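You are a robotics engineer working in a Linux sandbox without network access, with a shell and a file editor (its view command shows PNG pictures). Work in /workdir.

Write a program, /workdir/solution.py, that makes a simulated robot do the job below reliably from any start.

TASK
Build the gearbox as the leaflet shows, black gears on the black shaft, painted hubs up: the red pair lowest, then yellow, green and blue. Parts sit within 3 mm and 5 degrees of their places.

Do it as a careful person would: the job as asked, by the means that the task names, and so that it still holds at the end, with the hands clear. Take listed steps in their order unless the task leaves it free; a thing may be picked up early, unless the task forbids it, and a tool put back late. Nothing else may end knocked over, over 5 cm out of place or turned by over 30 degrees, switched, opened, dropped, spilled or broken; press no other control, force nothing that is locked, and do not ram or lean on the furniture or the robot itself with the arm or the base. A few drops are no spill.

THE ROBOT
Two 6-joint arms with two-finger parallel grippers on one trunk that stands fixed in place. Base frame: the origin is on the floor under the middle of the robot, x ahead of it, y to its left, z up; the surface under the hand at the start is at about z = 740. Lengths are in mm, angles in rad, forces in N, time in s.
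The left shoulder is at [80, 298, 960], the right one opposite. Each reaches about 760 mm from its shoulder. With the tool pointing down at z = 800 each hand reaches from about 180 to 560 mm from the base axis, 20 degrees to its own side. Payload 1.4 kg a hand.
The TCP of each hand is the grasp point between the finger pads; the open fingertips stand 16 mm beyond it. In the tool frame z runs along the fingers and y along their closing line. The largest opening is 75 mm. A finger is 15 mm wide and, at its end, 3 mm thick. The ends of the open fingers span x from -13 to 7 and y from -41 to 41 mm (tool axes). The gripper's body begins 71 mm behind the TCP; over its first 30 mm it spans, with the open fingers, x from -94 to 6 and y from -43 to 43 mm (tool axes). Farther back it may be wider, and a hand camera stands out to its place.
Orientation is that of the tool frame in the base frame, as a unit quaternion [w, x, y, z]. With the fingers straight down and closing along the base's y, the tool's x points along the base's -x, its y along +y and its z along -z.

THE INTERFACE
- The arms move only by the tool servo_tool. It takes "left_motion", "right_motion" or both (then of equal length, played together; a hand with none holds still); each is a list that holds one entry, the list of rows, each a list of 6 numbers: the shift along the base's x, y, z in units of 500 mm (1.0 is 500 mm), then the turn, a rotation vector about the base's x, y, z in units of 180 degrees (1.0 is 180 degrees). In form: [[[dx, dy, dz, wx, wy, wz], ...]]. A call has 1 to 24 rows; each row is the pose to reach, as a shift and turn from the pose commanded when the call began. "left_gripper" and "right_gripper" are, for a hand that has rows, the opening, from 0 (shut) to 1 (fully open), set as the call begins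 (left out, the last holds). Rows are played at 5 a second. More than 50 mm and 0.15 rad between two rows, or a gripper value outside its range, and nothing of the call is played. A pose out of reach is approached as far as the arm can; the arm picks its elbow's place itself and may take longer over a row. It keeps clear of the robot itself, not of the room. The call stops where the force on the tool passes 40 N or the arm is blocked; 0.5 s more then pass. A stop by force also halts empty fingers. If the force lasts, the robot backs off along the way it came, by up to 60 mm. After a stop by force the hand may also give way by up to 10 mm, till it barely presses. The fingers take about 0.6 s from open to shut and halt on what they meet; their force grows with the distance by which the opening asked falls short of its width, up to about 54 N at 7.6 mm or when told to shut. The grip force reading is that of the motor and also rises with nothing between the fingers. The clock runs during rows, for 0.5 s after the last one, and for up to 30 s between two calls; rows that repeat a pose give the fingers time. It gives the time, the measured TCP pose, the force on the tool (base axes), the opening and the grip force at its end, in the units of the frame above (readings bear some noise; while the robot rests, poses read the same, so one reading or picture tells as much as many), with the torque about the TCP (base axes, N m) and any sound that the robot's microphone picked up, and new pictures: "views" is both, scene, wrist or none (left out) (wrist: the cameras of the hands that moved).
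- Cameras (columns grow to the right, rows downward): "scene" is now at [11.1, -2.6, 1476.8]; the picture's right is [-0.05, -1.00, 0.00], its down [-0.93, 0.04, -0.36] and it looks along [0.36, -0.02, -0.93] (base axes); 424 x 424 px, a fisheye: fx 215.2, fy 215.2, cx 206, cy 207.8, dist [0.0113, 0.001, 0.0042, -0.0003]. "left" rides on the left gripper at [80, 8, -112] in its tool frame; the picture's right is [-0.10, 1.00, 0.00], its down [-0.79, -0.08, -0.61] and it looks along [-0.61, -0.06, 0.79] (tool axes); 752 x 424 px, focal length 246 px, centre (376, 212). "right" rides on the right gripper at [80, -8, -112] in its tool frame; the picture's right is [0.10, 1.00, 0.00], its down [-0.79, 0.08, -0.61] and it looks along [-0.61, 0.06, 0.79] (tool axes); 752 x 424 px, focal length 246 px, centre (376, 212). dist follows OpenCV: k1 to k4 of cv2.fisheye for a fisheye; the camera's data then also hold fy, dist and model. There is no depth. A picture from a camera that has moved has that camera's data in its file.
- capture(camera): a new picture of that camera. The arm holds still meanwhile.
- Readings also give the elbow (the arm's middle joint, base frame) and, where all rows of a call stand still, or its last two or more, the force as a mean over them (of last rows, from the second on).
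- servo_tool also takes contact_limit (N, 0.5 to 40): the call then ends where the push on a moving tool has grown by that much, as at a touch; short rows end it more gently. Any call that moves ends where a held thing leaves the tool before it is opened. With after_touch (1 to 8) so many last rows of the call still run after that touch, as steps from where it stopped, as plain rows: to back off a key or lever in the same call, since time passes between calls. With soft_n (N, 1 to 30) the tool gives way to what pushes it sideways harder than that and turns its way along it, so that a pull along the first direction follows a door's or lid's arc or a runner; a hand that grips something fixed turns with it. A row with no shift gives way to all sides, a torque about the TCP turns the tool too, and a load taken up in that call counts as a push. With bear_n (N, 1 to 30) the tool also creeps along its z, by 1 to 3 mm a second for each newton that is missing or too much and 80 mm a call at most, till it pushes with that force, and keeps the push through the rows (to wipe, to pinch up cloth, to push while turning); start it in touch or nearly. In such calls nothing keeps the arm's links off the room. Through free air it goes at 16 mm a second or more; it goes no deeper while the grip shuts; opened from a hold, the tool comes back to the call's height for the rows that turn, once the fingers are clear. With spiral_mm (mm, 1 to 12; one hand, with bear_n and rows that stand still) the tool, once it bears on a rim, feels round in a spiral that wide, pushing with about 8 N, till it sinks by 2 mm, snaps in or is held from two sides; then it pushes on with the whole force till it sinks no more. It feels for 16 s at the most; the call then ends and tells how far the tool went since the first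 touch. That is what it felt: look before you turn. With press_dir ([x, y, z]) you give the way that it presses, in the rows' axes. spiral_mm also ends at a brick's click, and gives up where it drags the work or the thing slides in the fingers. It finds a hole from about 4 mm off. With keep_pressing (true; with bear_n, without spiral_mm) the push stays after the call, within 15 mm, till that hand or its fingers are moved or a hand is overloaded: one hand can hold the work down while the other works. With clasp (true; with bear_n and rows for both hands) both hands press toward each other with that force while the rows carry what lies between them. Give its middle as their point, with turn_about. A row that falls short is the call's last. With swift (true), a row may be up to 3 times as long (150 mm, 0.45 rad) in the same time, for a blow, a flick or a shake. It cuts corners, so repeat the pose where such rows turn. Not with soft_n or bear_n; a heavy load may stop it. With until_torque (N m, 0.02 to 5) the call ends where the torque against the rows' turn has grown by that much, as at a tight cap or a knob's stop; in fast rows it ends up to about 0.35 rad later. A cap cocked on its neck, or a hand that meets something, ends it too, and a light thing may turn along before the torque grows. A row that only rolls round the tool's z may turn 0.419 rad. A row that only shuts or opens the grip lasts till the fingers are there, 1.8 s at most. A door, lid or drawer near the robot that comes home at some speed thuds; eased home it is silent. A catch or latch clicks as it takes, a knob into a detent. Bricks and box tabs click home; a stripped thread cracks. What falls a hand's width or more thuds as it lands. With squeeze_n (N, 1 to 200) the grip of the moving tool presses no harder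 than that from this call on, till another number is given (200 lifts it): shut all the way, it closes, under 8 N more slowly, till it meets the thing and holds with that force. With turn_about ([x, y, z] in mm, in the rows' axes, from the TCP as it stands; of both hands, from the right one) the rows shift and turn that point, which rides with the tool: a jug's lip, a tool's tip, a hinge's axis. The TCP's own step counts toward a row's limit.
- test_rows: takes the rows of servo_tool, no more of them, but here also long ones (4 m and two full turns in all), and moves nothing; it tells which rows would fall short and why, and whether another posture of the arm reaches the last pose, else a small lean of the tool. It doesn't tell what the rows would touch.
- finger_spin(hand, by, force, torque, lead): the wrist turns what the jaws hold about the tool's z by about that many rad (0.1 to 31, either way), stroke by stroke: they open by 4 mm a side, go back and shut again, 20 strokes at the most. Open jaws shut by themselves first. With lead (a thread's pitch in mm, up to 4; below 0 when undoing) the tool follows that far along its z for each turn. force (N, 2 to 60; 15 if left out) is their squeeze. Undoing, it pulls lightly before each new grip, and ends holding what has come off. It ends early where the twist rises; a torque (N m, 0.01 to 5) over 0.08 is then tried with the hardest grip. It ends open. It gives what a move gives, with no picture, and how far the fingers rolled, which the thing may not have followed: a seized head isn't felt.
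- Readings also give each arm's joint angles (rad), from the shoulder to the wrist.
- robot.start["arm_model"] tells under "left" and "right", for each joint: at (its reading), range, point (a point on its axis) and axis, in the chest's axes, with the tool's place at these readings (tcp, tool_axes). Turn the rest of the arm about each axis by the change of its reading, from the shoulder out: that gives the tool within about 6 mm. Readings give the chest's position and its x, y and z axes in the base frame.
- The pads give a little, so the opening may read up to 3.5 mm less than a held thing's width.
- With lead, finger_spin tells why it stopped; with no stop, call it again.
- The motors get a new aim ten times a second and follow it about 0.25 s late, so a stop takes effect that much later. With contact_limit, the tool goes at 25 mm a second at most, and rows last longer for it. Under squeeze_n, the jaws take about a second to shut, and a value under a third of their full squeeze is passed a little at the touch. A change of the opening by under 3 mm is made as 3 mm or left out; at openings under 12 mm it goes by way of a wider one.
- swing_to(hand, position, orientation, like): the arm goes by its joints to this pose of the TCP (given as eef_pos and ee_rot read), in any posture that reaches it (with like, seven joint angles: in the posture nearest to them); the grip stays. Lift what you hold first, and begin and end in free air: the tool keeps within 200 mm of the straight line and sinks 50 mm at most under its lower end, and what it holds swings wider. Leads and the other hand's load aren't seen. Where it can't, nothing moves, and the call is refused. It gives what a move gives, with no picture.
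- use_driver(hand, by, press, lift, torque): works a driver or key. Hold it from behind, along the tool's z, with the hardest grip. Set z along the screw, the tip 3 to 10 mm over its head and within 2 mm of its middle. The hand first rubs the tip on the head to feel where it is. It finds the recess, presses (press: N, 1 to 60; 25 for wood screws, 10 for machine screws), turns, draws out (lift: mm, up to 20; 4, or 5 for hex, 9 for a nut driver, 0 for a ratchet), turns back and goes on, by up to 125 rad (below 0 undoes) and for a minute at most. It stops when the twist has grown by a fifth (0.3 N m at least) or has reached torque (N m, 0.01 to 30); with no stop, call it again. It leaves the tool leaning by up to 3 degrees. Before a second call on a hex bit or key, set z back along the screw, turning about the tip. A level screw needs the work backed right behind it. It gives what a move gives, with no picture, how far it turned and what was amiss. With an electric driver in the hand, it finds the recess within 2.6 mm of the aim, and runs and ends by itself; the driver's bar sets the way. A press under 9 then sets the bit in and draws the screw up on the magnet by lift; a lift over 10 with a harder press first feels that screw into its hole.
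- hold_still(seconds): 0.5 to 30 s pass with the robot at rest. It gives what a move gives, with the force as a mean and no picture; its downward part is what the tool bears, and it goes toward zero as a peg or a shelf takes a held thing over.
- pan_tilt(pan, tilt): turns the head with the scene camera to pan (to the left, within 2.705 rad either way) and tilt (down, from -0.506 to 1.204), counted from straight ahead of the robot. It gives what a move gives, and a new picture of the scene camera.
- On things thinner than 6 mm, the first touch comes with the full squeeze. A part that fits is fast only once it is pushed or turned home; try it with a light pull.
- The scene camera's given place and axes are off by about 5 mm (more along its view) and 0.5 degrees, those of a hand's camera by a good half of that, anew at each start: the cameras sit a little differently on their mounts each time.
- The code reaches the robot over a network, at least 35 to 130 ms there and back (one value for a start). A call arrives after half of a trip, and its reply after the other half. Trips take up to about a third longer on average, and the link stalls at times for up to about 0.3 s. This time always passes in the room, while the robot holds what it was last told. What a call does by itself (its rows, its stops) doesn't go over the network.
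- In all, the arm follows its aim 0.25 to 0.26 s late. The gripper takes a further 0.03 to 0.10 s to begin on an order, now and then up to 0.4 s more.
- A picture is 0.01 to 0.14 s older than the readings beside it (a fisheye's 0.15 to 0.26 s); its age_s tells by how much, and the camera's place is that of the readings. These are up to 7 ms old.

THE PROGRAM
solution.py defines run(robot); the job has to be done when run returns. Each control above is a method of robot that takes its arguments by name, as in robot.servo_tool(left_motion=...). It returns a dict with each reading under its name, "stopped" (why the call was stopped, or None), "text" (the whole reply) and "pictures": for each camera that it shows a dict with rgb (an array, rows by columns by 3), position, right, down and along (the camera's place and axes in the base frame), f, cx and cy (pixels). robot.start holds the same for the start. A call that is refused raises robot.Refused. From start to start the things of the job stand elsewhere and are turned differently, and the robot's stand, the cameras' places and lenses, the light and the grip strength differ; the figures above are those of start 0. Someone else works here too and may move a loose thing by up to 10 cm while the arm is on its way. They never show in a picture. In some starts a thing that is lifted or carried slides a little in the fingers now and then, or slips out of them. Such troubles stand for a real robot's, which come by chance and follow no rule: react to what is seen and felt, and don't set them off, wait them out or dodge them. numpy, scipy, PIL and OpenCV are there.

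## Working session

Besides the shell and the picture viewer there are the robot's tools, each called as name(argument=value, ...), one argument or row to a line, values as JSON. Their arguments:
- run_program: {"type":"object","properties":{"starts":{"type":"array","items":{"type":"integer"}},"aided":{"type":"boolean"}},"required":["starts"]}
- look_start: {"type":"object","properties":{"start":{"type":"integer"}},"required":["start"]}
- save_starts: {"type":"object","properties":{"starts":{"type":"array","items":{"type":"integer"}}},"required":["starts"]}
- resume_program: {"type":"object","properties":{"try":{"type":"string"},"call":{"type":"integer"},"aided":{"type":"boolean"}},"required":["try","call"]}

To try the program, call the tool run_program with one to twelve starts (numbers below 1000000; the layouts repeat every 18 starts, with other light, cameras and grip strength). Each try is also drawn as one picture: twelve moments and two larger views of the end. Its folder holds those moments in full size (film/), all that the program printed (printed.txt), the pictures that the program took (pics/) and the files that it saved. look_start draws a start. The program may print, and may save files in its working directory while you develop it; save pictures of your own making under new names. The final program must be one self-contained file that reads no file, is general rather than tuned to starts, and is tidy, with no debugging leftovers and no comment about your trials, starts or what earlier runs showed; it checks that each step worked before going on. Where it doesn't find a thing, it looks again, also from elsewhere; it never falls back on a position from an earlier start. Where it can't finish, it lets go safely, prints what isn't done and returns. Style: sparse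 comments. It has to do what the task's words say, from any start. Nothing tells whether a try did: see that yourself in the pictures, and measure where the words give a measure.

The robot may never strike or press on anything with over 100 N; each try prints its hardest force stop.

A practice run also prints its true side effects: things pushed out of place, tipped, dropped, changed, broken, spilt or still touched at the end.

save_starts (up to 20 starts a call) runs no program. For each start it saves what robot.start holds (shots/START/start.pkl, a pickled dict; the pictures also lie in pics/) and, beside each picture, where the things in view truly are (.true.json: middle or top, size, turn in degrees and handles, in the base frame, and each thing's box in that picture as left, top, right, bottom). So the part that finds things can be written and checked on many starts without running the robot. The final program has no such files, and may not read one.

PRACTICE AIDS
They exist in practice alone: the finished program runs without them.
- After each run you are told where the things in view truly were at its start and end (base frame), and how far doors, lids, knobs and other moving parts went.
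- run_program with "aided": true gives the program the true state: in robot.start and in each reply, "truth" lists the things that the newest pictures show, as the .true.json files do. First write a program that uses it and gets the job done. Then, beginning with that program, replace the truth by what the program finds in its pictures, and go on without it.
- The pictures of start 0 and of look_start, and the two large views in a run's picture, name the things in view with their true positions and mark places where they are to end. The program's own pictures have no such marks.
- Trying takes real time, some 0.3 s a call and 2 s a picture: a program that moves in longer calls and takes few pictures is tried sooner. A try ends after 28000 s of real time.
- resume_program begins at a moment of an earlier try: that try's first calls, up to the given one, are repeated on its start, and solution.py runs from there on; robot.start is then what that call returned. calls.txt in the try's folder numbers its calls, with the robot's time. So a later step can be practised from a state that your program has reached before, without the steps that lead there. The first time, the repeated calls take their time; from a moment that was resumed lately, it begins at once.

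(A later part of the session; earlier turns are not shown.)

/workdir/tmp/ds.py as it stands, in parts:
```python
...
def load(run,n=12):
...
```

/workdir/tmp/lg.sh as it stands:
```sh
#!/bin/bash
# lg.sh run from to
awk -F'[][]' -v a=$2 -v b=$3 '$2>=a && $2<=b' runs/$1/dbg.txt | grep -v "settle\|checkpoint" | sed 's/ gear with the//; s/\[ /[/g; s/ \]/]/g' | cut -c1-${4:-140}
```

run_program(
  starts=[5005,5014,5015,5016,5017,5018],
  aided=true,
)

```text
start 5005: the program ran to its end; ended at 985 s after 456 calls; force stops 0; side effects: none; picture: runs/051_start5005/film.png
truly, at the start (base frame, mm): ball bearing middle [384.0, -34.0, 759.0], turned -76.0 degrees; main shaft middle [624.0, 60.0, 804.0], turned -90.0 degrees; thrust washer middle [624.0, 135.0, 763.0], turned -90.0 degrees; dowel pin middle [484.0, 145.0, 765.0], turned -2.0 degrees; ball bearing middle [375.0, -168.0, 759.0], turned 155.0 degrees; output shaft middle [624.0, -240.0, 801.0], turned -90.0 degrees; thrust washer middle [624.0, -315.0, 763.0], turned -90.0 degrees; dowel pin middle [325.0, -338.0, 751.0], turned -61.0 degrees; smallest black gear middle [431.0, 342.0, 752.0], turned 178.0 degrees; largest silver gear middle [506.0, -414.0, 760.0], turned 102.0 degrees; small black gear middle [448.0, 50.0, 760.0], turned 76.0 degrees; large silver gear middle [345.0, -395.0, 760.0], turned 36.0 degrees; large black gear middle [586.0, 281.0, 760.0], turned -38.0 degrees; small silver gear middle [681.0, -432.0, 756.0], turned -70.0 degrees; largest black gear middle [354.0, 47.0, 760.0], turned -36.0 degrees; smallest silver gear middle [327.0, -243.0, 755.0], turned 15.0 degrees
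truly, at the end (base frame, mm): ball bearing middle [519.0, -69.0, 783.0], turned 159.0 degrees; main shaft middle [519.0, -69.0, 818.0], turned -110.0 degrees; thrust washer middle [519.0, -69.0, 842.0], turned -119.0 degrees; output shaft middle [519.0, -111.0, 815.0], turned -80.0 degrees; thrust washer middle [519.0, -111.0, 842.0], turned -70.0 degrees; dowel pin middle [519.0, -164.0, 846.0], turned -32.0 degrees; smallest black gear middle [519.0, -69.0, 795.0], turned 37.0 degrees; largest silver gear middle [519.0, -111.0, 795.0], turned -172.0 degrees; small black gear middle [519.0, -69.0, 808.0], turned 102.0 degrees; large silver gear middle [519.0, -111.0, 808.0], turned 119.0 degrees; large black gear middle [519.0, -69.0, 821.0], turned -86.0 degrees; small silver gear middle [519.0, -111.0, 821.0], turned 9.0 degrees; largest black gear middle [519.0, -69.0, 834.0], turned -41.0 degrees; smallest silver gear middle [519.0, -111.0, 834.0], turned 54.0 degrees; shift drum middle [569.0, -90.0, 814.0], turned 30.0 degrees; end plate middle [540.0, -90.0, 851.0], turned -90.0 degrees
INJECT c ball bearing
INJECT c silver gear with the yellow hub
Setback: the silver gear with the yellow hub slipped out
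Setback: the black gear with the green hub has moved
INJECT b silver gear with the green hub
Setback: the silver gear with the green hub slipped out
INJECT b black gear with the blue hub
Setback: the black gear with the blue hub slipped out
INJECT b silver gear with the blue hub
Setback: the silver gear with the blue hub slipped out
INJECT a dowel pin
Setback: injected
The gearbox is built.

start 5014: the program ran to its end; ended at 1206 s after 561 calls; force stops 1, the hardest at 60 N; side effects: none; picture: runs/051_start5014/film.png
truly, at the start (base frame, mm): ball bearing middle [402.0, 126.0, 759.0], turned 80.0 degrees; main shaft middle [624.0, 10.0, 804.0], turned -90.0 degrees; thrust washer middle [624.0, 85.0, 763.0], turned -90.0 degrees; dowel pin middle [615.0, 42.0, 765.0], turned -44.0 degrees; ball bearing middle [343.0, -302.0, 759.0], turned 134.0 degrees; output shaft middle [624.0, -290.0, 801.0], turned -90.0 degrees; dowel pin middle [552.0, -401.0, 765.0], turned -172.0 degrees; smallest black gear middle [343.0, 137.0, 760.0], turned -127.0 degrees; largest silver gear middle [549.0, -538.0, 760.0], turned 171.0 degrees; small black gear middle [331.0, 88.0, 755.0], turned -165.0 degrees; large silver gear middle [496.0, -314.0, 760.0], turned -141.0 degrees; large black gear middle [340.0, 36.0, 760.0], turned 178.0 degrees; small silver gear middle [527.0, -451.0, 760.0], turned -4.0 degrees; largest black gear middle [653.0, -55.0, 760.0], turned 91.0 degrees; smallest silver gear middle [386.0, -152.0, 760.0], turned 72.0 degrees; shift drum middle [467.0, -457.0, 799.0], turned 81.0 degrees
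truly, at the end (base frame, mm): ball bearing middle [519.0, -119.0, 783.0], turned 43.0 degrees; main shaft middle [520.0, -119.0, 818.0], turned 83.0 degrees; thrust washer middle [519.0, -119.0, 842.0], turned -119.0 degrees; dowel pin middle [519.0, -66.0, 846.0], turned -55.0 degrees; output shaft middle [520.0, -161.0, 815.0], turned -73.0 degrees; thrust washer middle [521.0, -161.0, 842.0], turned -74.0 degrees; dowel pin middle [519.0, -214.0, 846.0], turned -154.0 degrees; smallest black gear middle [520.0, -119.0, 795.0], turned -96.0 degrees; largest silver gear middle [520.0, -161.0, 795.0], turned -101.0 degrees; small black gear middle [519.0, -119.0, 808.0], turned -115.0 degrees; large silver gear middle [520.0, -161.0, 808.0], turned -73.0 degrees; large black gear middle [519.0, -119.0, 821.0], turned 170.0 degrees; small silver gear middle [520.0, -161.0, 821.0], turned 84.0 degrees; largest black gear middle [519.0, -119.0, 834.0], turned 110.0 degrees; smallest silver gear middle [521.0, -161.0, 834.0], turned 101.0 degrees; shift drum middle [569.0, -141.0, 814.0], turned 120.0 degrees
INJECT c ball bearing
INJECT c black shaft
Setback: the black shaft has slid in the fingers
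INJECT b black gear with the red hub
Setback: the black gear with the red hub slipped out
INJECT b silver gear with the yellow hub
Setback: the silver gear with the yellow hub slipped out
INJECT b thrust washer
Setback: the thrust washer slipped out
INJECT a end plate
Setback: injected
Setback: the end plate is not all the way down
Setback: the end plate has shifted in the fingers
The gearbox is built.

start 5015: the program ran to its end; ended at 968 s after 455 calls; force stops 0; side effects: none; picture: runs/051_start5015/film.png
truly, at the start (base frame, mm): ball bearing middle [551.0, 193.0, 759.0], turned -103.0 degrees; main shaft middle [624.0, 110.0, 804.0], turned -90.0 degrees; dowel pin middle [558.0, 148.0, 765.0], turned 84.0 degrees; ball bearing middle [334.0, -241.0, 756.0], turned 60.0 degrees; output shaft middle [624.0, -190.0, 801.0], turned -90.0 degrees; dowel pin middle [582.0, -435.0, 765.0], turned 156.0 degrees; smallest black gear middle [371.0, 173.0, 760.0], turned -164.0 degrees; largest silver gear middle [331.0, -326.0, 758.0], turned -127.0 degrees; small black gear middle [470.0, 241.0, 760.0], turned -94.0 degrees; large silver gear middle [331.0, -146.0, 757.0], turned -27.0 degrees; large black gear middle [605.0, 361.0, 760.0], turned 100.0 degrees; small silver gear middle [637.0, -429.0, 760.0], turned -172.0 degrees; largest black gear middle [459.0, 183.0, 760.0], turned -120.0 degrees; smallest silver gear middle [473.0, -384.0, 760.0], turned 83.0 degrees; shift drum middle [541.0, -392.0, 799.0], turned 25.0 degrees; end plate middle [459.0, 311.0, 770.0], turned 0.0 degrees
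truly, at the end (base frame, mm): ball bearing middle [519.0, -19.0, 783.0], turned -135.0 degrees; main shaft middle [519.0, -19.0, 818.0], turned -110.0 degrees; dowel pin middle [519.0, 34.0, 846.0], turned 74.0 degrees; output shaft middle [519.0, -62.0, 815.0], turned -66.0 degrees; dowel pin middle [519.0, -114.0, 846.0], turned -167.0 degrees; smallest black gear middle [519.0, -19.0, 795.0], turned 141.0 degrees; largest silver gear middle [519.0, -61.0, 795.0], turned -67.0 degrees; small black gear middle [519.0, -19.0, 808.0], turned -62.0 degrees; large silver gear middle [519.0, -62.0, 808.0], turned 70.0 degrees; large black gear middle [519.0, -19.0, 821.0], turned 47.0 degrees; small silver gear middle [519.0, -62.0, 821.0], turned -128.0 degrees; largest black gear middle [519.0, -19.0, 834.0], turned -139.0 degrees; smallest silver gear middle [519.0, -61.0, 834.0], turned 143.0 degrees; shift drum middle [569.0, -40.0, 814.0], turned 81.0 degrees; end plate middle [541.0, -40.0, 851.0], turned -90.0 degrees
Setback: stopped in row 6 (right hand): the held thing left the tool
INJECT c ball bearing
INJECT c silver shaft
Setback: the silver shaft has slid in the fingers
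INJECT b silver gear with the red hub
Setback: the silver gear with the red hub slipped out
INJECT b black gear with the yellow hub
Setback: the black gear with the yellow hub slipped out
INJECT b silver gear with the yellow hub
Setback: the silver gear with the yellow hub slipped out
INJECT a thrust washer
Setback: injected
The gearbox is built.

start 5016: the program ran to its end; ended at 1101 s after 509 calls; force stops 0; side effects: none; picture: runs/051_start5016/film.png
truly, at the start (base frame, mm): ball bearing middle [358.0, 46.0, 759.0], turned 48.0 degrees; main shaft middle [624.0, 60.0, 804.0], turned -90.0 degrees; thrust washer middle [624.0, 135.0, 763.0], turned -90.0 degrees; dowel pin middle [433.0, 170.0, 765.0], turned -71.0 degrees; ball bearing middle [519.0, -343.0, 759.0], turned -150.0 degrees; output shaft middle [624.0, -240.0, 801.0], turned -90.0 degrees; thrust washer middle [624.0, -315.0, 763.0], turned -90.0 degrees; dowel pin middle [643.0, -360.0, 765.0], turned -86.0 degrees; smallest black gear middle [639.0, 269.0, 760.0], turned 118.0 degrees; largest silver gear middle [328.0, -270.0, 757.0], turned 65.0 degrees; small black gear middle [424.0, 130.0, 760.0], turned 58.0 degrees; large silver gear middle [454.0, -439.0, 760.0], turned 23.0 degrees; large black gear middle [403.0, -21.0, 760.0], turned -125.0 degrees; small silver gear middle [334.0, -372.0, 758.0], turned -79.0 degrees; largest black gear middle [543.0, 94.0, 760.0], turned -124.0 degrees; smallest silver gear middle [350.0, -89.0, 760.0], turned -112.0 degrees
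truly, at the end (base frame, mm): ball bearing middle [519.0, -69.0, 783.0], turned -80.0 degrees; main shaft middle [519.0, -69.0, 818.0], turned -108.0 degrees; thrust washer middle [530.0, -90.0, 839.0], turned 125.0 degrees; output shaft middle [520.0, -111.0, 815.0], turned -73.0 degrees; thrust washer middle [520.0, -111.0, 842.0], turned -66.0 degrees; dowel pin middle [520.0, -164.0, 846.0], turned -69.0 degrees; smallest black gear middle [519.0, -69.0, 795.0], turned 123.0 degrees; largest silver gear middle [520.0, -111.0, 795.0], turned 141.0 degrees; small black gear middle [519.0, -68.0, 808.0], turned 97.0 degrees; large silver gear middle [520.0, -111.0, 808.0], turned 113.0 degrees; large black gear middle [519.0, -68.0, 821.0], turned -98.0 degrees; small silver gear middle [520.0, -111.0, 821.0], turned -10.0 degrees; largest black gear middle [519.0, -68.0, 834.0], turned -137.0 degrees; smallest silver gear middle [520.0, -111.0, 834.0], turned -72.0 degrees; shift drum middle [569.0, -90.0, 814.0], turned 33.0 degrees; end plate middle [541.0, -90.0, 851.0], turned -90.0 degrees
INJECT c silver gear with the red hub
Setback: the silver gear with the red hub slipped out
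INJECT c silver gear with the yellow hub
INJECT b black gear with the green hub
Setback: the black gear with the green hub slipped out
INJECT b silver gear with the blue hub
Setback: the silver gear with the blue hub slipped out
Setback: the silver gear with the blue hub is not in its place
INJECT b thrust washer
Setback: the thrust washer slipped out
INJECT a end plate
Setback: injected
The gearbox is built.

start 5017: the program ran to its end; ended at 1035 s after 368 calls; force stops 0; side effects: none; picture: runs/051_start5017/film.png
truly, at the start (base frame, mm): ball bearing middle [521.0, 94.0, 759.0], turned -28.0 degrees; main shaft middle [624.0, 60.0, 804.0], turned -90.0 degrees; dowel pin middle [377.0, 21.0, 765.0], turned -159.0 degrees; ball bearing middle [462.0, -241.0, 759.0], turned 30.0 degrees; output shaft middle [624.0, -240.0, 801.0], turned -90.0 degrees; thrust washer middle [624.0, -315.0, 763.0], turned -90.0 degrees; dowel pin middle [480.0, -450.0, 765.0], turned 8.0 degrees; smallest black gear middle [572.0, 103.0, 760.0], turned 10.0 degrees; largest silver gear middle [538.0, -432.0, 760.0], turned 164.0 degrees; small black gear middle [640.0, 216.0, 760.0], turned -88.0 degrees; large silver gear middle [404.0, -80.0, 760.0], turned 147.0 degrees; large black gear middle [458.0, 57.0, 760.0], turned 12.0 degrees; small silver gear middle [531.0, -230.0, 760.0], turned -176.0 degrees; largest black gear middle [332.0, 165.0, 757.0], turned -66.0 degrees; smallest silver gear middle [444.0, -323.0, 760.0], turned 114.0 degrees; shift drum middle [354.0, -337.0, 799.0], turned -76.0 degrees
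truly, at the end (base frame, mm): ball bearing middle [519.0, -69.0, 783.0], turned -34.0 degrees; main shaft middle [519.0, -69.0, 818.0], turned 109.0 degrees; thrust washer middle [624.0, 135.0, 763.0], turned -90.0 degrees; ball bearing middle [519.0, -111.0, 783.0], turned 82.0 degrees; output shaft middle [519.0, -111.0, 815.0], turned -80.0 degrees; thrust washer middle [624.0, -315.0, 763.0], turned -90.0 degrees; dowel pin middle [480.0, -450.0, 765.0], turned 8.0 degrees; smallest black gear middle [559.0, -127.0, 774.0], turned -87.0 degrees; largest silver gear middle [538.0, -432.0, 760.0], turned 164.0 degrees; small black gear middle [640.0, 216.0, 760.0], turned -88.0 degrees; large silver gear middle [404.0, -80.0, 760.0], turned 147.0 degrees; large black gear middle [458.0, 57.0, 760.0], turned 12.0 degrees; small silver gear middle [531.0, -230.0, 760.0], turned -176.0 degrees; largest black gear middle [332.0, 165.0, 757.0], turned -66.0 degrees; smallest silver gear middle [444.0, -323.0, 760.0], turned 114.0 degrees; shift drum middle [354.0, -337.0, 799.0], turned -76.0 degrees
INJECT c ball bearing
INJECT c black shaft
Setback: the black shaft has slid in the fingers
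Setback: the black shaft has shifted in the fingers
INJECT b black gear with the red hub
Setback: the black gear with the red hub slipped out
Setback: the black gear with the red hub is not in its place
Setback: no black gear with the red hub is in sight
Setback: no black gear with the red hub is in sight
Setback: no black gear with the red hub is in sight
Setback: no black gear with the red hub is in sight
Setback: no black gear with the red hub is in sight
Setback: no black gear with the red hub is in sight
Setback: no black gear with the red hub is in sight
Not fitted (no black gear with the red hub is in sight): black gear with the red hub, silver gear with the red hub, black gear with the yellow hub, silver gear with the yellow hub, black gear with the green hub, silver gear with the green hub, black gear with the blue hub, silver gear with the blue hub, thrust washer, thrust washer, shift drum, dowel pin, dowel pin, end plate

start 5018: the program ran to its end; ended at 1358 s after 626 calls; force stops 0; side effects: none; picture: runs/051_start5018/film.png
truly, at the start (base frame, mm): ball bearing middle [516.0, 281.0, 759.0], turned -9.0 degrees; main shaft middle [624.0, 160.0, 804.0], turned -90.0 degrees; dowel pin middle [441.0, 174.0, 765.0], turned -54.0 degrees; ball bearing middle [352.0, -103.0, 759.0], turned -33.0 degrees; output shaft middle [624.0, -140.0, 801.0], turned -90.0 degrees; dowel pin middle [386.0, -174.0, 765.0], turned -144.0 degrees; smallest black gear middle [394.0, 277.0, 760.0], turned 120.0 degrees; largest silver gear middle [324.0, -197.0, 756.0], turned 127.0 degrees; small black gear middle [346.0, 216.0, 760.0], turned 104.0 degrees; large silver gear middle [351.0, -22.0, 760.0], turned 171.0 degrees; large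 black gear middle [543.0, 207.0, 760.0], turned -165.0 degrees; small silver gear middle [479.0, -340.0, 760.0], turned -155.0 degrees; largest black gear middle [340.0, 129.0, 760.0], turned 66.0 degrees; smallest silver gear middle [436.0, -265.0, 760.0], turned -36.0 degrees; shift drum middle [574.0, -329.0, 799.0], turned 134.0 degrees; end plate middle [459.0, 361.0, 770.0], turned 0.0 degrees
truly, at the end (base frame, mm): main shaft middle [521.0, 31.0, 818.0], turned -99.0 degrees; dowel pin middle [521.0, 84.0, 846.0], turned -51.0 degrees; output shaft middle [521.0, -11.0, 815.0], turned -57.0 degrees; dowel pin middle [521.0, -64.0, 846.0], turned -135.0 degrees; largest silver gear middle [521.0, -12.0, 795.0], turned -168.0 degrees; small black gear middle [522.0, 31.0, 808.0], turned 66.0 degrees; large silver gear middle [522.0, -12.0, 808.0], turned -174.0 degrees; large black gear middle [522.0, 31.0, 821.0], turned 155.0 degrees; small silver gear middle [522.0, -11.0, 821.0], turned -99.0 degrees; largest black gear middle [522.0, 31.0, 834.0], turned 55.0 degrees; smallest silver gear middle [522.0, -12.0, 834.0], turned 10.0 degrees; shift drum middle [571.0, 10.0, 814.0], turned -115.0 degrees; end plate middle [542.0, 9.0, 851.0], turned -90.0 degrees
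INJECT c black gear with the red hub
Setback: the black gear with the red hub slipped out
INJECT c silver gear with the green hub
Setback: the silver gear with the green hub slipped out
INJECT b thrust washer
Setback: the thrust washer slipped out
INJECT b thrust washer
Setback: the thrust washer slipped out
INJECT b shift drum
Setback: the shift drum has slid in the fingers
INJECT a dowel pin
Setback: injected
Setback: the end plate did not go in
Setback: the end plate did not go in
The gearbox is built.
```

```bash
cd /workdir; cp tmp/final_v4.py solution.py; grep -n "INJECT\|placed\|FAILED" runs/051_start5016/dbg.txt | cut -c1-170 | tail -32; echo; grep -n "INJECT\|FAILED\|stopped\|STOP" runs/051_start5014/dbg.txt | cut -c1-170 | tail; grep -n "INJECT\|FAILED" runs/051_start5018/dbg.txt | cut -c1-170 | tail -5; cat dev/harness.py
```

```text
203:[215] placed 0.94 0.12 1
204:[215] truth placed [ 0. 1. -1.] [0]
236:[248] placed 0.65 0.48 1
237:[248] truth placed [-1. 2. -1.] [0]
256:[271] placed 0.92 -0.46 1
257:[271] truth placed [ 0. 1. -1.] [0]
272:[287] INJECT b silver gear with the blue hub [ -1.15 -21.14 110.8 ]
274:[291] FAILED the silver gear with the blue hub slipped out
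276:[294] placed 0.00 0.00 1
277:[294] truth placed [ 61. -86. -66.] [145]
278:[297] placed 0.01 0.00 1
279:[297] truth placed [ 61. -86. -66.] [145]
281:[307] FAILED the silver gear with the blue hub is not in its place
331:[368] placed 0.68 0.83 1
332:[368] truth placed [ 3. 2. -1.] [0]
347:[383] INJECT b thrust washer [ 0.11 21.46 116.1 ]
349:[387] FAILED the thrust washer slipped out
351:[390] placed 0.26 0.14 1
352:[390] truth placed [ 10. -19. -1.5] [172]
353:[395] placed 0.49 0.11 1
354:[395] truth placed [ 10. -19. -1.5] [172]
374:[413] placed 0.64 0.24 1
375:[413] truth placed [ 2. 0. -0.5] [0]
392:[434] placed 0.72 0.55 1
393:[434] truth placed [0.2 0. 0.2] [0]
413:[459] placed 0.68 1.32 1
414:[459] truth placed [ 1. 0. -0.5] [0]
430:[478] placed 0.71 0.85 1
431:[478] truth placed [ 1. 0. -0.5] [0]
449:[503] INJECT a end plate [ -1.86 -1.12 136.59]
451:[505] FAILED injected
453:[508] placed 0.79 0.28 1

177:[213] INJECT b black gear with the red hub [ -1.06 20.61 117.55]
179:[217] FAILED the black gear with the red hub slipped out
249:[293] INJECT b silver gear with the yellow hub [ -0.87 -20.9 110.58]
251:[297] FAILED the silver gear with the yellow hub slipped out
372:[418] INJECT b thrust washer [ -1.19 -20.5 111.41]
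374:[422] FAILED the thrust washer slipped out
449:[513] INJECT a end plate [ -1.32 0.29 130.91]
451:[515] FAILED injected
457:[521] FAILED the end plate is not all the way down
467:[528] FAILED the end plate has shifted in the fingers
316:[336] FAILED the shift drum has slid in the fingers
364:[400] INJECT a dowel pin [ 0.05 75.67 109.47]
366:[402] FAILED injected
472:[518] FAILED the end plate did not go in
538:[597] FAILED the end plate did not go in
"""Development only: logging, recording, checkpoints, truth."""
import sys,os,re,glob,builtins,pickle,numpy as np,copy
np.set_printoptions(suppress=True,precision=2,linewidth=200)
STATE={'calls':0,'truth':{},'log':[],'clock':0}
def log(*a):
    if STATE.get('file') is None: STATE['file']=sys.stdout if os.environ.get('OFFLINE') else open('dbg.txt','w')
    print(re.sub(' +',' ',' '.join([f"[{STATE['calls']}]",*[f'{x:.2f}' if isinstance(x,(float,np.floating)) else str(x) for x in a]])),file=STATE['file'],flush=True)
class Recorder:
    def __init__(s,robot): s._r=robot; s.start=robot.start; s.Refused=robot.Refused; s.note(s.start,'start',{}); s.start={**s.start,'pictures':{**pickle.load(open(sorted(glob.glob('/workdir/shots/*/start.pkl'))[0],'rb'))['pictures'],**s.start.get('pictures',{})}} if s.start['clock']>1 else s.start
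    def note(s,r,name,kw):
        STATE['last']=r; r={k:v for k,v in r.items() if k!='pictures'}; r['call']=STATE['calls']; STATE['log'].append((name,kw,r))
        if STATE.get('origin') is None:
            for t in r.get('truth') or []:
                if t['name']=='main shaft': STATE['origin']=np.array(t['centre'])-[105,150,49.5]
    def __getattr__(s,name):
        def call(**kw):
            r=getattr(s._r,name)(**kw); STATE['calls']+=1; s.note(r,name,kw)
            if r.get('stopped'): log('STOPPED',r['stopped'],r['clock'])
            return r
        return call
def checkpoint(job):
    d=dict(arms=[{k:v for k,v in a.__dict__.items() if k not in('robot','reply')} for a in job.arms],leaflet=job.leaflet,in_hand=job.in_hand,held=job.parts.index(job.held) if job.held else None,holder=job.arms.index(job.holder) if job.holder else 0,calls=STATE['calls'],origin=STATE.get('origin'),
           parts=[(p.kind.name,{k:v for k,v in p.__dict__.items() if k!='kind'}) for p in job.parts],
           steps=[job.parts.index(s.part) if s.part in job.parts else None for s in job.steps])
    pickle.dump(d,open(f"cp_{STATE['calls']}.pkl",'wb')); log('checkpoint',STATE['last']['clock']); dump(job)
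def restore(job,f):
    import parts as P
    d=pickle.load(open(f,'rb')); STATE['calls']=d['calls']; STATE['origin']=d.get('origin')
    for a,x in zip(job.arms,d['arms']): a.__dict__.update(x)
    K={s.kind.name:s.kind for s in job.steps}
    job.parts=[]
    for n,x in d['parts']:
        p=P.Part(K[n],None); p.__dict__.update(x); job.parts.append(p)
    job.leaflet,job.in_hand,job.holder=d['leaflet'],d['in_hand'],job.arms[d['holder']]; job.held=None if d['held'] is None else job.parts[d['held']]
    for s,i in zip(job.steps,d['steps']): s.part=None if i is None else job.parts[i]
def dump(job):
    pickle.dump(STATE['log'],open('log.pkl','wb')); pickle.dump(STATE.setdefault('views',[]),open('views.pkl','wb'))
def keep_view(view):
    v=copy.copy(view); v.img=v.blind=v.maps=None; STATE.setdefault('views',[]).append(v)
    if v.share<.7 or np.abs(v.surprise[:3]).max()>2.5: log('view',len(STATE['views'])-1,v.arm,'share',v.share,v.surprise[:3],np.degrees(v.surprise[3:]))
def truth_of(part,what):
    for _,_,r in STATE['log'][::-1]:
        if r.get('truth') is not None: break
    T=[t for t in r.get('truth') or [] if NAMES.get(t['name'],t['name'])==part.kind.name]
    if T and STATE.get('origin') is not None:
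        t=min(T,key=lambda t:np.linalg.norm(np.array(t['centre'])-STATE['origin']-part.centre))
        log('   truth',what,(np.array(t['centre'])-STATE['origin']-part.centre).round(1),[v for k,v in t.items() if 'tilt' in k or 'tip' in k])
builtins.keep_view=keep_view; builtins.truth_of=truth_of
builtins.log=log; builtins.checkpoint=checkpoint
NAMES={'main shaft':'black shaft','output shaft':'silver shaft'}
for a,b,c in zip(('smallest','small','large','largest'),('largest','large','small','smallest'),('red','yellow','green','blue')):
    NAMES[a+' black gear']=f'black gear with the {c} hub'; NAMES[b+' silver gear']=f'silver gear with the {c} hub'
```

```bash
cd /workdir; tmp/lg.sh 051_start5014 505 561 170; echo ------; tmp/lg.sh 051_start5018 440 626 170 | head -90; ls runs/051_start5016/pics | awk -F_ '$1>=385 && $1<=396'
```

```text
[506] sight 0.79 share 0.95 seen 4.30 [-0.58 -2.28 0.3]
[507] sight 0.89 share 0.87 seen 3.97 [-0.52 -0.41 0.07]
[510] gripped 23.30 24 [-0.22 -0.58 -1.63]
[510] truth at grip [1.1 20.7 1.1] [0]
[513] in hand 0.81 tilt 0.60 slid 0.00 share 0.91 [0.23 0.19 -0.69] [0. 0.05 -0.11]
[513] INJECT a end plate [-1.32 0.29 130.91]
[515] width then 0.00
[515] FAILED injected
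[518] placed 0.42 16.21 1
[518] truth placed [21. 0. 20.7] [8]
[521] placed 0.69 16.05 1
[521] truth placed [21. 0. 20.7] [8]
[521] FAILED the end plate is not all the way down
[521] ===== end plate [0. 0. 110.85] 0.00
[521] plan right cost 1.63 pick 0.05 pitch 20.00 width 24 own 0.76 via None
[522] sight 0.81 share 0.26 seen 1.63 [0. 0. 0.]
[523] sight 0.80 share 0.23 seen 1.51 [0. 0. 0.]
[526] gripped 23.40 24 [0.27 -0.3 -1.49]
[526] truth at grip [20. -1. 4.7] [8]
[528] in hand 0.47 tilt 8.07 slid 1.50 share 0.85 [-0.11 0.02 1.85] [-1.18 -3.73 -0.12]
[528] FAILED the end plate has shifted in the fingers
[531] in hand 0.85 tilt 8.03 slid 0.00 share 0.84 [-0. 0.04 0.02] [-0.08 -0.09 -0.1]
[533] set down [-102.23 131.71 2.57] [-102. 132. 3.6]
[535] ===== end plate [-102. 132. 5.] 0.00
[540] believed 1.26 0.99 [-102.69 131.08 4.65] 0.24
[540] search 1.26 [-102.69 131.08 4.64] 0.24 0:1.26/0.99 8:1.25/0.98 0:1.26/0.99
[540] plan right cost 2.13 pick 0.12 pitch 25.00 width 24 own 0.97 via None
[542] sight 1.21 share 0.90 seen 4.11 [-0.19 0.31 0.07]
[543] sight 1.19 share 0.92 seen 3.71 [0.13 0.12 -0.27]
[546] gripped 23.00 24 [0.7 -1.12 0.62]
[549] in hand 0.84 tilt 0.81 slid 0.00 share 0.91 [0.84 0.28 -0.24] [-0.1 -0.2 -0.34]
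[557] entered False [-0.21 -0.54 108.66] [0.7, -0.4, -1.2]
[558] down False [0.23 0.03 89.47] end 89.80 [-2.5, -1.2, 5.0]
[560] placed 0.75 0.67 1
------
[440] sight 0.85 share 0.86 seen 2.43 [-0.17 0.12 0.2]
[441] sight 1.07 share 0.88 seen 3.00 [-0.44 0.41 -0.34]
[444] gripped 23.10 24 [0.46 1.5 0.23]
[447] in hand 0.85 tilt 0.58 slid 0.00 share 0.84 [-0.3 -0.17 -0.38] [-0.31 -0.11 0.14]
[455] entered False [3.83 -0.41 112.42] [0.1, -1.2, 6.7]
[456] STOPPED stopped in row 3 (left hand): it sank and bears again, or is held from two sides; the commanded pose is now the measured one 988.10
[456] spiral [3.89 1.05 102.36] [-3.0, 1.7, -1.2]
[457] STOPPED stopped in row 8 (left hand): the force on the tool changed by as much as was asked; the commanded pose now lies on the row's line, as far along as the tool
[457] down True [6.33 -0.78 104.13] end 89.80 [-1.9, -0.8, 4.9]
[458] STOPPED stopped in row 8 (left hand): the force on the tool changed by as much as was asked; the commanded pose now lies on the row's line, as far along as the tool
[458] down True [6.63 -0.34 102.44] end 89.80 [-3.9, 2.1, 4.3]
[459] STOPPED stopped in row 7 (left hand): the force on the tool changed by as much as was asked; the commanded pose now lies on the row's line, as far along as the tool
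[459] down True [6.86 -0.32 102.08] end 89.80 [-5.1, 1.0, 4.1]
[462] in hand 0.90 tilt 0.36 slid 0.00 share 0.83 [-0.03 0. -0.04] [0.1 -0.04 -0.01]
[466] entered False [0.02 -0.57 111.5] [0.0, -0.3, 6.5]
[467] STOPPED stopped in row 3 (left hand): it sank and bears again, or is held from two sides; the commanded pose is now the measured one 1022.90
[467] spiral [2.22 -0.6 104.58] [-1.7, 1.3, -0.2]
[468] down False [6.67 -1.15 101.62] end 89.80 [-5.3, 1.8, 11.7]
[469] STOPPED stopped in row 8 (left hand): the force on the tool changed by as much as was asked; the commanded pose now lies on the row's line, as far along as the tool
[469] down True [7.29 -1.25 102.02] end 89.80 [-4.5, 2.0, 5.5]
[470] STOPPED stopped in row 8 (left hand): the force on the tool changed by as much as was asked; the commanded pose now lies on the row's line, as far along as the tool
[470] down True [6.9 -1.27 101.62] end 89.80 [-5.1, 2.1, 2.2]
[473] in hand 0.85 tilt 0.40 slid 0.00 share 0.85 [-0.05 0.06 0.13] [0.33 0.28 -0.04]
[479] entered False [0.05 -0.94 111.65] [0.1, -1.1, 9.0]
[480] STOPPED stopped in row 3 (left hand): it sank and bears again, or is held from two sides; the commanded pose is now the measured one 1050.70
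[480] spiral [1.16 -0.59 105.14] [-2.8, 1.0, -1.1]
[481] STOPPED stopped in row 9 (left hand): the force on the tool changed by as much as was asked; the commanded pose now lies on the row's line, as far along as the tool
[481] down True [6.82 -1.84 104.08] end 89.80 [-1.2, -0.9, 6.3]
[482] STOPPED stopped in row 7 (left hand): the force on the tool changed by as much as was asked; the commanded pose now lies on the row's line, as far along as the tool
[482] down True [7.53 -1.26 102.63] end 89.80 [-4.0, 2.0, 5.8]
[483] STOPPED stopped in row 8 (left hand): the force on the tool changed by as much as was asked; the commanded pose now lies on the row's line, as far along as the tool
[483] down True [7.95 -0.96 102.35] end 89.80 [-4.0, 1.4, 5.1]
[486] in hand 0.89 tilt 0.34 slid 0.00 share 0.83 [-0.09 0.02 -0.05] [0.14 -0.04 -0.03]
[492] entered False [2.93 0.17 106.67] [-0.5, 1.3, -1.7]
[493] STOPPED stopped in row 7 (left hand): the force on the tool changed by as much as was asked; the commanded pose now lies on the row's line, as far along as the tool
[493] down True [6.09 -0.55 102.93] end 89.80 [-2.9, 2.5, 1.1]
[494] STOPPED stopped in row 6 (left hand): the force on the tool changed by as much as was asked; the commanded pose now lies on the row's line, as far along as the tool
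[494] down True [6.4 -1.07 104.11] end 89.80 [-4.1, 2.3, 1.6]
[495] STOPPED stopped in row 6 (left hand): the force on the tool changed by as much as was asked; the commanded pose now lies on the row's line, as far along as the tool
[495] down True [6.52 -1.22 102.61] end 89.80 [-3.4, 0.6, 4.1]
[499] in hand 0.89 tilt 1.39 slid 0.00 share 0.87 [0.02 -0.03 -0.29] [-0.04 -0.66 0.02]
[503] entered False [-2.24 0.41 112.82] [-0.6, 0.0, 7.6]
[504] spiral [-4.27 0.16 110.52] [-1.1, 1.4, 3.2]
[505] STOPPED stopped in row 8 (left hand): the force on the tool changed by as much as was asked; the commanded pose now lies on the row's line, as far along as the tool
[505] down True [5.62 -1.31 110.69] end 89.80 [1.4, -0.8, 5.4]
[506] STOPPED stopped in row 7 (left hand): the force on the tool changed by as much as was asked; the commanded pose now lies on the row's line, as far along as the tool
[506] down True [7.09 -0.78 103.25] end 89.80 [-2.6, -0.1, 5.4]
[507] STOPPED stopped in row 8 (left hand): the force on the tool changed by as much as was asked; the commanded pose now lies on the row's line, as far along as the tool
[507] down True [7.58 -0.92 101.53] end 89.80 [-3.8, 0.6, 6.9]
[510] in hand 0.62 tilt 0.69 slid 0.00 share 0.86 [-0.33 0.09 0.59] [0.7 0.84 -0.07]
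[514] entered False [-0.15 0.19 107.77] [0.8, -0.9, 1.9]
[515] STOPPED stopped in row 7 (left hand): the force on the tool changed by as much as was asked; the commanded pose now lies on the row's line, as far along as the tool
[515] down True [6.18 -2.41 102.93] end 89.80 [-3.4, 0.8, 4.1]
[516] STOPPED stopped in row 6 (left hand): the force on the tool changed by as much as was asked; the commanded pose now lies on the row's line, as far along as the tool
[516] down True [6.64 -1.94 102.38] end 89.80 [-3.4, -0.5, 5.1]
[517] STOPPED stopped in row 8 (left hand): the force on the tool changed by as much as was asked; the commanded pose now lies on the row's line, as far along as the tool
[517] down True [6.42 -1.68 101.66] end 89.80 [-4.4, -0.7, 4.7]
[518] FAILED the end plate did not go in
[523] in hand 0.86 tilt 2.74 slid 0.00 share 0.83 [-0.06 0.04 0.02] [-0.16 -0.02 -0.04]
[525] set down [-142.97 -13.89 1.2] [-144. -12. 1.46]
[527] ===== end plate [-144. -12. 5.] 0.00
[527] plan left cost 1.91 pick 0.18 pitch 35.00 width 24 own 0.77 via None
[529] sight 1.20 share 0.93 seen 1.99 [1.34 -1.9 -0.1]
[530] sight 1.04 share 0.91 seen 3.04 [0.6 0.16 -0.56]
[533] gripped 23.10 24 [-0.07 -0.95 -0.84]
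[536] in hand 0.88 tilt 0.20 slid 0.00 share 0.87 [-0.67 -0.09 -0.32] [-0.05 -0.2 0.05]
[544] entered False [2.69 -0.06 111.2] [-2.2, -0.5, 5.3]
[545] STOPPED stopped in row 8 (left hand): the force on the tool changed by as much as was asked; the commanded pose now lies on the row's line, as far along as the tool
[545] down True [6.31 -1.02 104.45] end 89.80 [-3.9, 1.8, -0.3]
[546] STOPPED stopped in row 5 (left hand): the force on the tool changed by as much as was asked; the commanded pose now lies on the row's line, as far along as the tool
[546] down True [6.89 -0.62 104.86] end 89.80 [-4.1, 0.7, 3.2]
[547] STOPPED stopped in row 6 (left hand): the force on the tool changed by as much as was asked; the commanded pose now lies on the row's line, as far along as the tool
[547] down True [7.41 -0.11 103.94] end 89.80 [-5.1, 0.9, 1.3]
[550] in hand 0.88 tilt 0.89 slid 0.00 share 0.86 [-0.01 -0.06 -0.32] [0.06 -0.8 0.07]
[558] entered False [1.99 0.69 111.34] [0.9, -0.4, 5.2]
[559] STOPPED stopped in row 7 (left hand): the force on the tool changed by as much as was asked; the commanded pose now lies on the row's line, as far along as the tool
[559] down True [6.12 0.54 110.21] end 89.80 [-2.7, 2.0, -2.6]
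[560] STOPPED stopped in row 7 (left hand): the force on the tool changed by as much as was asked; the commanded pose now lies on the row's line, as far along as the tool
[560] down True [7.51 -1.35 104.57] end 89.80 [-3.3, 0.7, 1.6]
[561] STOPPED stopped in row 6 (left hand): the force on the tool changed by as much as was asked; the commanded pose now lies on the row's line, as far along as the tool
[561] down True [7.8 -1.3 102.99] end 89.80 [-1.2, -0.4, 5.2]
[564] in hand 0.50 tilt 1.66 slid 0.00 share 0.89 [-0.33 0.03 1.04] [1.07 2. 0.24]
[572] entered False [-0.01 -0.68 112.99] [-1.8, -0.1, 5.2]
[573] STOPPED stopped in row 3 (left hand): it sank and bears again, or is held from two sides; the commanded pose is now the measured one 1226.40
[573] spiral [2.79 0.33 103.92] [-2.6, 1.6, 0.0]
[574] STOPPED stopped in row 8 (left hand): the force on the tool changed by as much as was asked; the commanded pose now lies on the row's line, as far along as the tool
[574] down True [7.39 -1.14 104.33] end 89.80 [-2.5, 1.2, 6.3]
[575] STOPPED stopped in row 8 (left hand): the force on the tool changed by as much as was asked; the commanded pose now lies on the row's line, as far along as the tool
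[575] down True [7.19 -0.73 102.63] end 89.80 [-4.7, 1.4, 3.0]
[576] STOPPED stopped in row 7 (left hand): the force on the tool changed by as much as was asked; the commanded pose now lies on the row's line, as far along as the tool
388_right.json
388_right.png
394_right.json
394_right.png
395_right.json
395_right.png
396_right.json
396_right.png
```

```bash
cd /workdir; tmp/lg.sh 051_start5018 315 440 150 | grep -v "sight\|plan"; tmp/lg.sh 051_start5018 597 626 150; python3 - <<'E'
import pickle,re
L=pickle.load(open('runs/051_start5014/log.pkl','rb'))
for n,kw,r in L:
    if r.get('stopped') or 'force' in r['text'][:200] and 'N' in r['text'][:100]: print(r['call'],n,r['text'][:260].replace('\n',' | '))
E
cat tmp/pn.py
```

```text
[318] in hand 0.93 tilt 0.71 slid 0.00 share 0.77 [0.08 -0.59 0.27] [-0.38 -0.41 0.01]
[325] INJECT b shift drum [49.49 0.02 37.17]
[327] width then 26.80
[329] entered False [53.39 1.99 35.89] [-1.3, -1.3, -0.5]
[330] spiral [55.56 4.01 32.04] [0.6, -0.4, 8.8]
[331] STOPPED stopped in row 6 (right hand): the force on the tool changed by as much as was asked; the commanded pose now lies on the row's line, as 
[331] down True [56.32 5.51 34.54] end 14.30 [-0.1, 0.2, 7.1]
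[336] in hand 0.75 tilt 8.71 slid 19.58 share 0.66 [-0.79 -0.06 0.38] [0.18 0.21 -0.04]
[336] FAILED the shift drum has slid in the fingers
[340] in hand 0.88 tilt 0.31 slid 0.00 share 0.63 [-0.62 0.12 0.25] [0.26 0.06 -0.]
[342] set down [-43.93 -185.74 -0.36] [-42. -186. -0.]
[344] ===== shift drum [-42. -186. 45.] 0.00
[348] believed -0.78 0.10 [-42. -186. 45.] 0.00
[348] search 0.99 [-91.63 -220.03 13.89] 89.47 90:0.99/0.69 0:-0.78/0.10
[348] ends 0.73 0.68 0.83 0.74 [0.82 0.58 0.01]
[355] gripped 26.80 27.50 [-0.1 0.46 0.33]
[359] in hand 0.91 tilt 1.93 slid 0.00 share 0.77 [-0.23 -0.67 1.08] [-0.09 -0.04 -0.]
[359] truth in hand [0.5 -0.7 -3.2] [1]
[361] set down [-110.31 -318.62 2.02] [-108. -318. 0.]
[363] ===== shift drum [-108. -318. 45.] 0.00
[367] believed 0.89 0.77 [-110.91 -318.41 45.27] 0.07
[367] ends 0.77 0.78 0.59 0.72 [-0. -0. 1.]
[367] truth studied [1. 0.4 -0.9] [0]
[374] gripped 27.10 27.50 [-0.64 -0.76 -1.25]
[374] truth at grip [0.9 0.5 -1.2] [0]
[378] in hand 0.94 tilt 0.66 slid 0.00 share 0.79 [-0.31 -0.04 -0.22] [0.03 0.05 -0.]
[386] entered False [48.81 0.12 27.75] [1.2, -0.1, -0.2]
[387] down False [49.3 -0.22 14.86] end 14.30 [-1.7, -1.2, 10.1]
[389] placed 0.70 0.87 1
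[389] ===== dowel pin [-78.15 164.1 10.88] 0.01
[396] gripped 6.40 8 [0.44 -0.08 -0.27]
[396] truth at grip [-0. -0.2 -0.4] [1]
[400] in hand 0.83 tilt 0.60 slid 0.00 share 0.48 [0.08 -0.31 0.16] [-0.07 0.02 0.]
[400] truth in hand [0.8 0.4 -1.] [1]
[400] INJECT a dowel pin [0.05 75.67 109.47]
[402] width then 0.00
[402] FAILED injected
[405] placed 0.65 0.55 1
[405] truth placed [0. 0. -0.5] [0]
[405] ===== dowel pin [-133.25 -184.39 10.89] 0.02
[413] gripped 6.40 8 [1.16 -0.41 -1.1]
[413] truth at grip [1.1 0.6 -0.4] [0]
[417] in hand 0.98 tilt 0.19 slid 0.00 share 0.49 [-0.06 -0.04 0.02] [0.03 0.02 -0.]
[417] truth in hand [1.2 0.8 -0.7] [0]
[421] entered False [0.71 -73.24 89.51] [-0.3, 0.0, 9.7]
[422] spiral [0.88 -71.89 89.52] [-3.0, -1.4, 3.6]
[427] in hand 0.92 tilt 0.74 slid 0.00 share 0.60 [-0.01 0.03 -0.12] [0.15 0.09 -0.]
[427] truth in hand [1.3 1.5 -1.] [1]
[435] entered False [-1.57 -75.35 84.47] [-0.2, 0.2, 1.2]
[436] down False [-0.44 -74.63 82.34] end 83.00 [-4.3, -1.5, -1.2]
[438] placed 0.74 0.95 1
[438] truth placed [1. 0. -0.5] [0]
[438] ===== end plate [-60. 330. 14.] 0.00
[597] in hand 0.45 tilt 8.59 slid -7.18 share 0.37 [-0.16 0.1 -0.25] [0.37 0.39 0.22]
[597] FAILED the end plate did not go in
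[600] in hand 0.45 tilt 8.41 slid 0.00 share 0.40 [-0.58 -0.06 0.16] [-0.13 0.03 -0.15]
[602] set down [-142.93 -12.06 10.69] [-144. -12. 9.27]
[604] ===== end plate [-144. -12. 5.] 0.00
[609] believed 1.08 0.96 [-145.84 -14.27 4.54] 0.20
[609] search 1.08 [-145.84 -14.27 4.54] 0.20 0:1.08/0.96 8:1.09/0.96 0:1.08/0.96
[609] plan left cost 2.94 pick 0.89 pitch 35.00 width 24 own 0.93 via None
[611] sight 1.19 share 0.95 seen 1.84 [-0.28 -0.11 -0.03]
[612] sight 1.03 share 0.91 seen 3.07 [0.82 0.15 -0.44]
[615] gripped 23.10 24 [0.25 -0.61 -0.15]
[615] truth at grip [22.3 0.2 2.4] [0]
[618] in hand 0.89 tilt 0.11 slid 0.00 share 0.84 [-0.22 -0.23 0.11] [-0.14 -0.16 0.22]
[622] entered False [2.27 -0.69 111.29] [0.4, -1.1, 8.2]
[623] down False [0.67 -0.16 89.19] end 89.80 [-4.7, 3.3, 3.0]
[625] placed 0.76 0.35 1
84 servo_tool clock: 208.7 | left_eef_pos: [522.4, -129.3, 877.4] | left_ee_rot: [0.402, 0.288, 0.855, -0.157] | left_force: [-3.9, 2.6, 3.0] | left_moment: [-0.08, -0.05, -0.03] | left_gripper_width: 13.4 | left_finger_force: 50.8 | left_joint angles: [0.754, 0.901, 0.0, 1.159, 0.19, 1.
94 servo_tool clock: 229.0 | left_eef_pos: [394.6, -279.9, 863.0] | left_ee_rot: [0.608, 0.328, 0.623, -0.367] | left_force: [-11.4, 17.1, 20.9] | left_moment: [4.24, 2.5, 0.34] | left_gripper_width: 13.4 | left_finger_force: 50.5 | left_joint angles: [1.049, 1.077, 0.0, 1.531, -1.045, 1
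95 servo_tool clock: 230.7 | left_eef_pos: [390.1, -281.5, 866.0] | left_ee_rot: [0.61, 0.329, 0.619, -0.368] | left_force: [-3.1, 6.0, 9.0] | left_moment: [1.84, 1.01, 0.04] | left_gripper_width: 13.4 | left_finger_force: 50.0 | left_joint angles: [1.058, 1.072, 0.0, 1.538, -1.054, 1.59
122 servo_tool clock: 294.9 | left_eef_pos: [266.5, 427.4, 970.1] | left_ee_rot: [-0.038, -0.275, 0.961, -0.005] | left_force: [-0.2, 0.4, -0.7] | left_mean force: [0.21, 0.08, -0.07] | left_moment: [-0.01, -0.01, 0.0] | left_gripper_width: 21.4 | left_finger_force: 0.1 | left_joint angles:
134 servo_tool clock: 319.1 | left_eef_pos: [266.5, 427.5, 970.1] | left_ee_rot: [-0.038, -0.275, 0.961, -0.005] | left_force: [-1.0, 0.8, -0.9] | left_mean force: [-0.08, -0.06, 0.18] | left_moment: [0.02, -0.01, 0.02] | left_gripper_width: 21.4 | left_finger_force: 0.0 | left_joint angles
144 servo_tool clock: 341.5 | left_eef_pos: [266.7, 427.7, 970.2] | left_ee_rot: [-0.038, -0.275, 0.961, -0.005] | left_force: [-1.1, -0.7, -0.6] | left_mean force: [-0.14, 0.0, 0.07] | left_moment: [0.0, -0.01, -0.01] | left_gripper_width: 21.4 | left_finger_force: 0.0 | left_joint angles:
# pn.py scale cols x0 x1 y0 y1 run n n n ...  (upright crops by picture number)
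import sys,glob,cv2,numpy as np
sc=float(sys.argv[1]);cols=int(sys.argv[2]);x0,x1,y0,y1=map(int,sys.argv[3:7]);ims=[];run=sys.argv[7]
for a in sys.argv[8:]:
    if ':' in a: run,a=a.split(':')
    f=glob.glob(f'/workdir/runs/{run}/pics/{int(a):03d}_*.png')[0]
    im=cv2.imread(f)[::-1,::-1][y0:y1,x0:x1]; im=(255*(im/255)**.8).astype(np.uint8)
    im=cv2.resize(im,None,fx=sc,fy=sc,interpolation=cv2.INTER_CUBIC if sc>1 else cv2.INTER_AREA)
    cv2.putText(im,f.split('/')[-1][:-4],(4,14),0,.5,(0,255,255),1); ims.append(im)
while len(ims)%cols: ims.append(ims[0]*0)
cv2.imwrite('/workdir/tmp/a.png',np.vstack([np.hstack(ims[i:i+cols]) for i in range(0,len(ims),cols)]))
```

```bash
cd /workdir; tmp/lg.sh 051_start5014 70 100 190; ls runs/051_start5018/pics | grep png | awk -F_ '$1>=385' | tr '\n' ' '; echo; ls runs/051_start5014/pics | grep png | awk -F_ '$1>=70 && $1<=110' | tr '\n' ' '; python3 - <<'E'
import pickle,re
L=pickle.load(open('runs/051_start5014/log.pkl','rb'))
for n,kw,r in L:
    if 88<=r['call']<=96: print(r['call'],n,r['left_eef_pos'],r['left_joint angles'],r['left_force'],r['left_elbow'],r['stopped'],len(kw.get('left_motion',[[]])[0]))
E
```

```text
[71] in hand 0.50 tilt 1.16 slid 0.00 share 0.49 [0.31 0.24 0.08] [0.53 -0.45 -0.01]
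[71] truth in hand [0.2 -0.2 -0.1] [1]
[79] entered False [0.02 20.97 27.2] [0.7, 0.9, -1.0]
[79] INJECT c black shaft [0.02 20.97 27.2]
[81] width then 13.40
[83] down False [3.58 18.19 29.44] end 14.00 [-0.7, 0.9, 0.6]
[84] STOPPED stopped in row 9 (left hand): the force on the tool changed by as much as was asked; the commanded pose now lies on the row's line, as far along as the tool got 208.70
[84] down True [14.66 7.56 29.17] end 14.00 [-3.9, 2.6, 3.0]
[89] in hand 0.66 tilt 16.53 slid 11.24 share 0.48 [-0.24 -0.37 -0.66] [-0.22 0.19 0.09]
[89] truth in hand [1.4 -1.5 -0.5] [10]
[89] FAILED the black shaft has slid in the fingers
[93] in hand 0.76 tilt 35.11 slid -13.39 share 0.45 [0.6 0.31 -0.19] [0.26 -0.44 -0.36]
[93] truth in hand [14. -24. -4.3] [6]
[94] STOPPED stopped in row 20 (left hand): the force on the tool passed its limit at 60 N (the readings are from after the stop); the commanded pose is now the measured one 229.00
[95] STOPPED stopped in row 5 (left hand): the force on the tool changed by as much as was asked; the commanded pose now lies on the row's line, as far along as the tool got 230.70
[95] set down [-122.08 -137.52 -3.07] [-114. -150. 0.]
[97] ===== black shaft [-114. -150. 50.] 0.00
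387_right.png 393_right.png 394_right.png 395_right.png 396_right.png 397_right.png 407_right.png 413_right.png 414_right.png 415_right.png 416_right.png 417_right.png 427_right.png 438_right.png 441_left.png 442_left.png 450_left.png 455_left.png 457_right.png 458_right.png 467_right.png 478_right.png 489_right.png 491_left.png 492_left.png 498_left.png 514_left.png 526_left.png 539_left.png 552_left.png 564_left.png 577_left.png 584_left.png 585_left.png 591_left.png 605_left.png 620_left.png 635_left.png 643_left.png 654_left.png 657_left.png 664_right.png 665_right.png 666_right.png 668_left.png 669_left.png 675_left.png 683_left.png 
076_right.png 080_left.png 082_left.png 092_left.png 88 servo_tool [517.4, -121.6, 988.4] [0.75, 0.92, 0.0, 0.639, 0.754, 1.611, 0.08] [-1.9, 1.8, -1.7] [228.0, 143.0, 1120.0] None 1
89 servo_tool [514.3, -119.0, 917.9] [0.749, 0.873, 0.0, 0.993, 0.466, 1.606, 0.079] [-0.2, 0.0, -2.4] [222.9, 149.0, 1130.1] None 5
90 servo_tool [514.4, -119.0, 918.2] [0.749, 0.873, 0.0, 0.993, 0.464, 1.604, 0.079] [0.4, -0.1, -2.4] [222.9, 149.0, 1130.1] None 3
91 servo_tool [517.9, -118.9, 1010.5] [0.745, 0.911, 0.0, 0.579, 0.796, 1.604, 0.077] [-1.7, 1.7, -1.7] [228.1, 144.8, 1121.8] None 3
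92 servo_tool [395.7, -283.9, 995.3] [1.047, 0.956, 0.0, 0.7, 0.424, 1.58, 0.052] [0.5, 0.6, -2.1] [177.9, 95.9, 1112.1] None 8
93 servo_tool [394.4, -284.7, 902.1] [1.051, 0.956, 0.0, 1.093, 0.003, 1.581, 0.047] [-0.9, 0.4, -0.5] [177.0, 95.0, 1112.0] None 8
94 servo_tool [394.6, -279.9, 863.0] [1.049, 1.077, 0.0, 1.531, -1.045, 1.592, 0.058] [-11.4, 17.1, 20.9] [186.0, 80.9, 1085.1] stopped in row 20 (left hand): the force on the tool passed its limit at 60 N (the readings are from after the stop); the commanded pose is now the measured one 22
95 servo_tool [390.1, -281.5, 866.0] [1.058, 1.072, 0.0, 1.538, -1.054, 1.599, 0.054] [-3.1, 6.0, 9.0] [182.9, 81.1, 1087.0] stopped in row 5 (left hand): the force on the tool changed by as much as was asked; the commanded pose now lies on the row's line, as far along as the tool got 16
96 servo_tool [390.3, -281.5, 866.3] [1.058, 1.07, 0.0, 1.538, -1.052, 1.599, 0.054] [-2.9, 4.6, 6.2] [184.0, 81.0, 1087.3] None 4
```

```bash
cd /workdir; python3 tmp/pn.py 1.5 4 240 510 0 260 051_start5018 427 489 498 514 526 552 577 605 635 643 675 683
```

```text
(no output)
```

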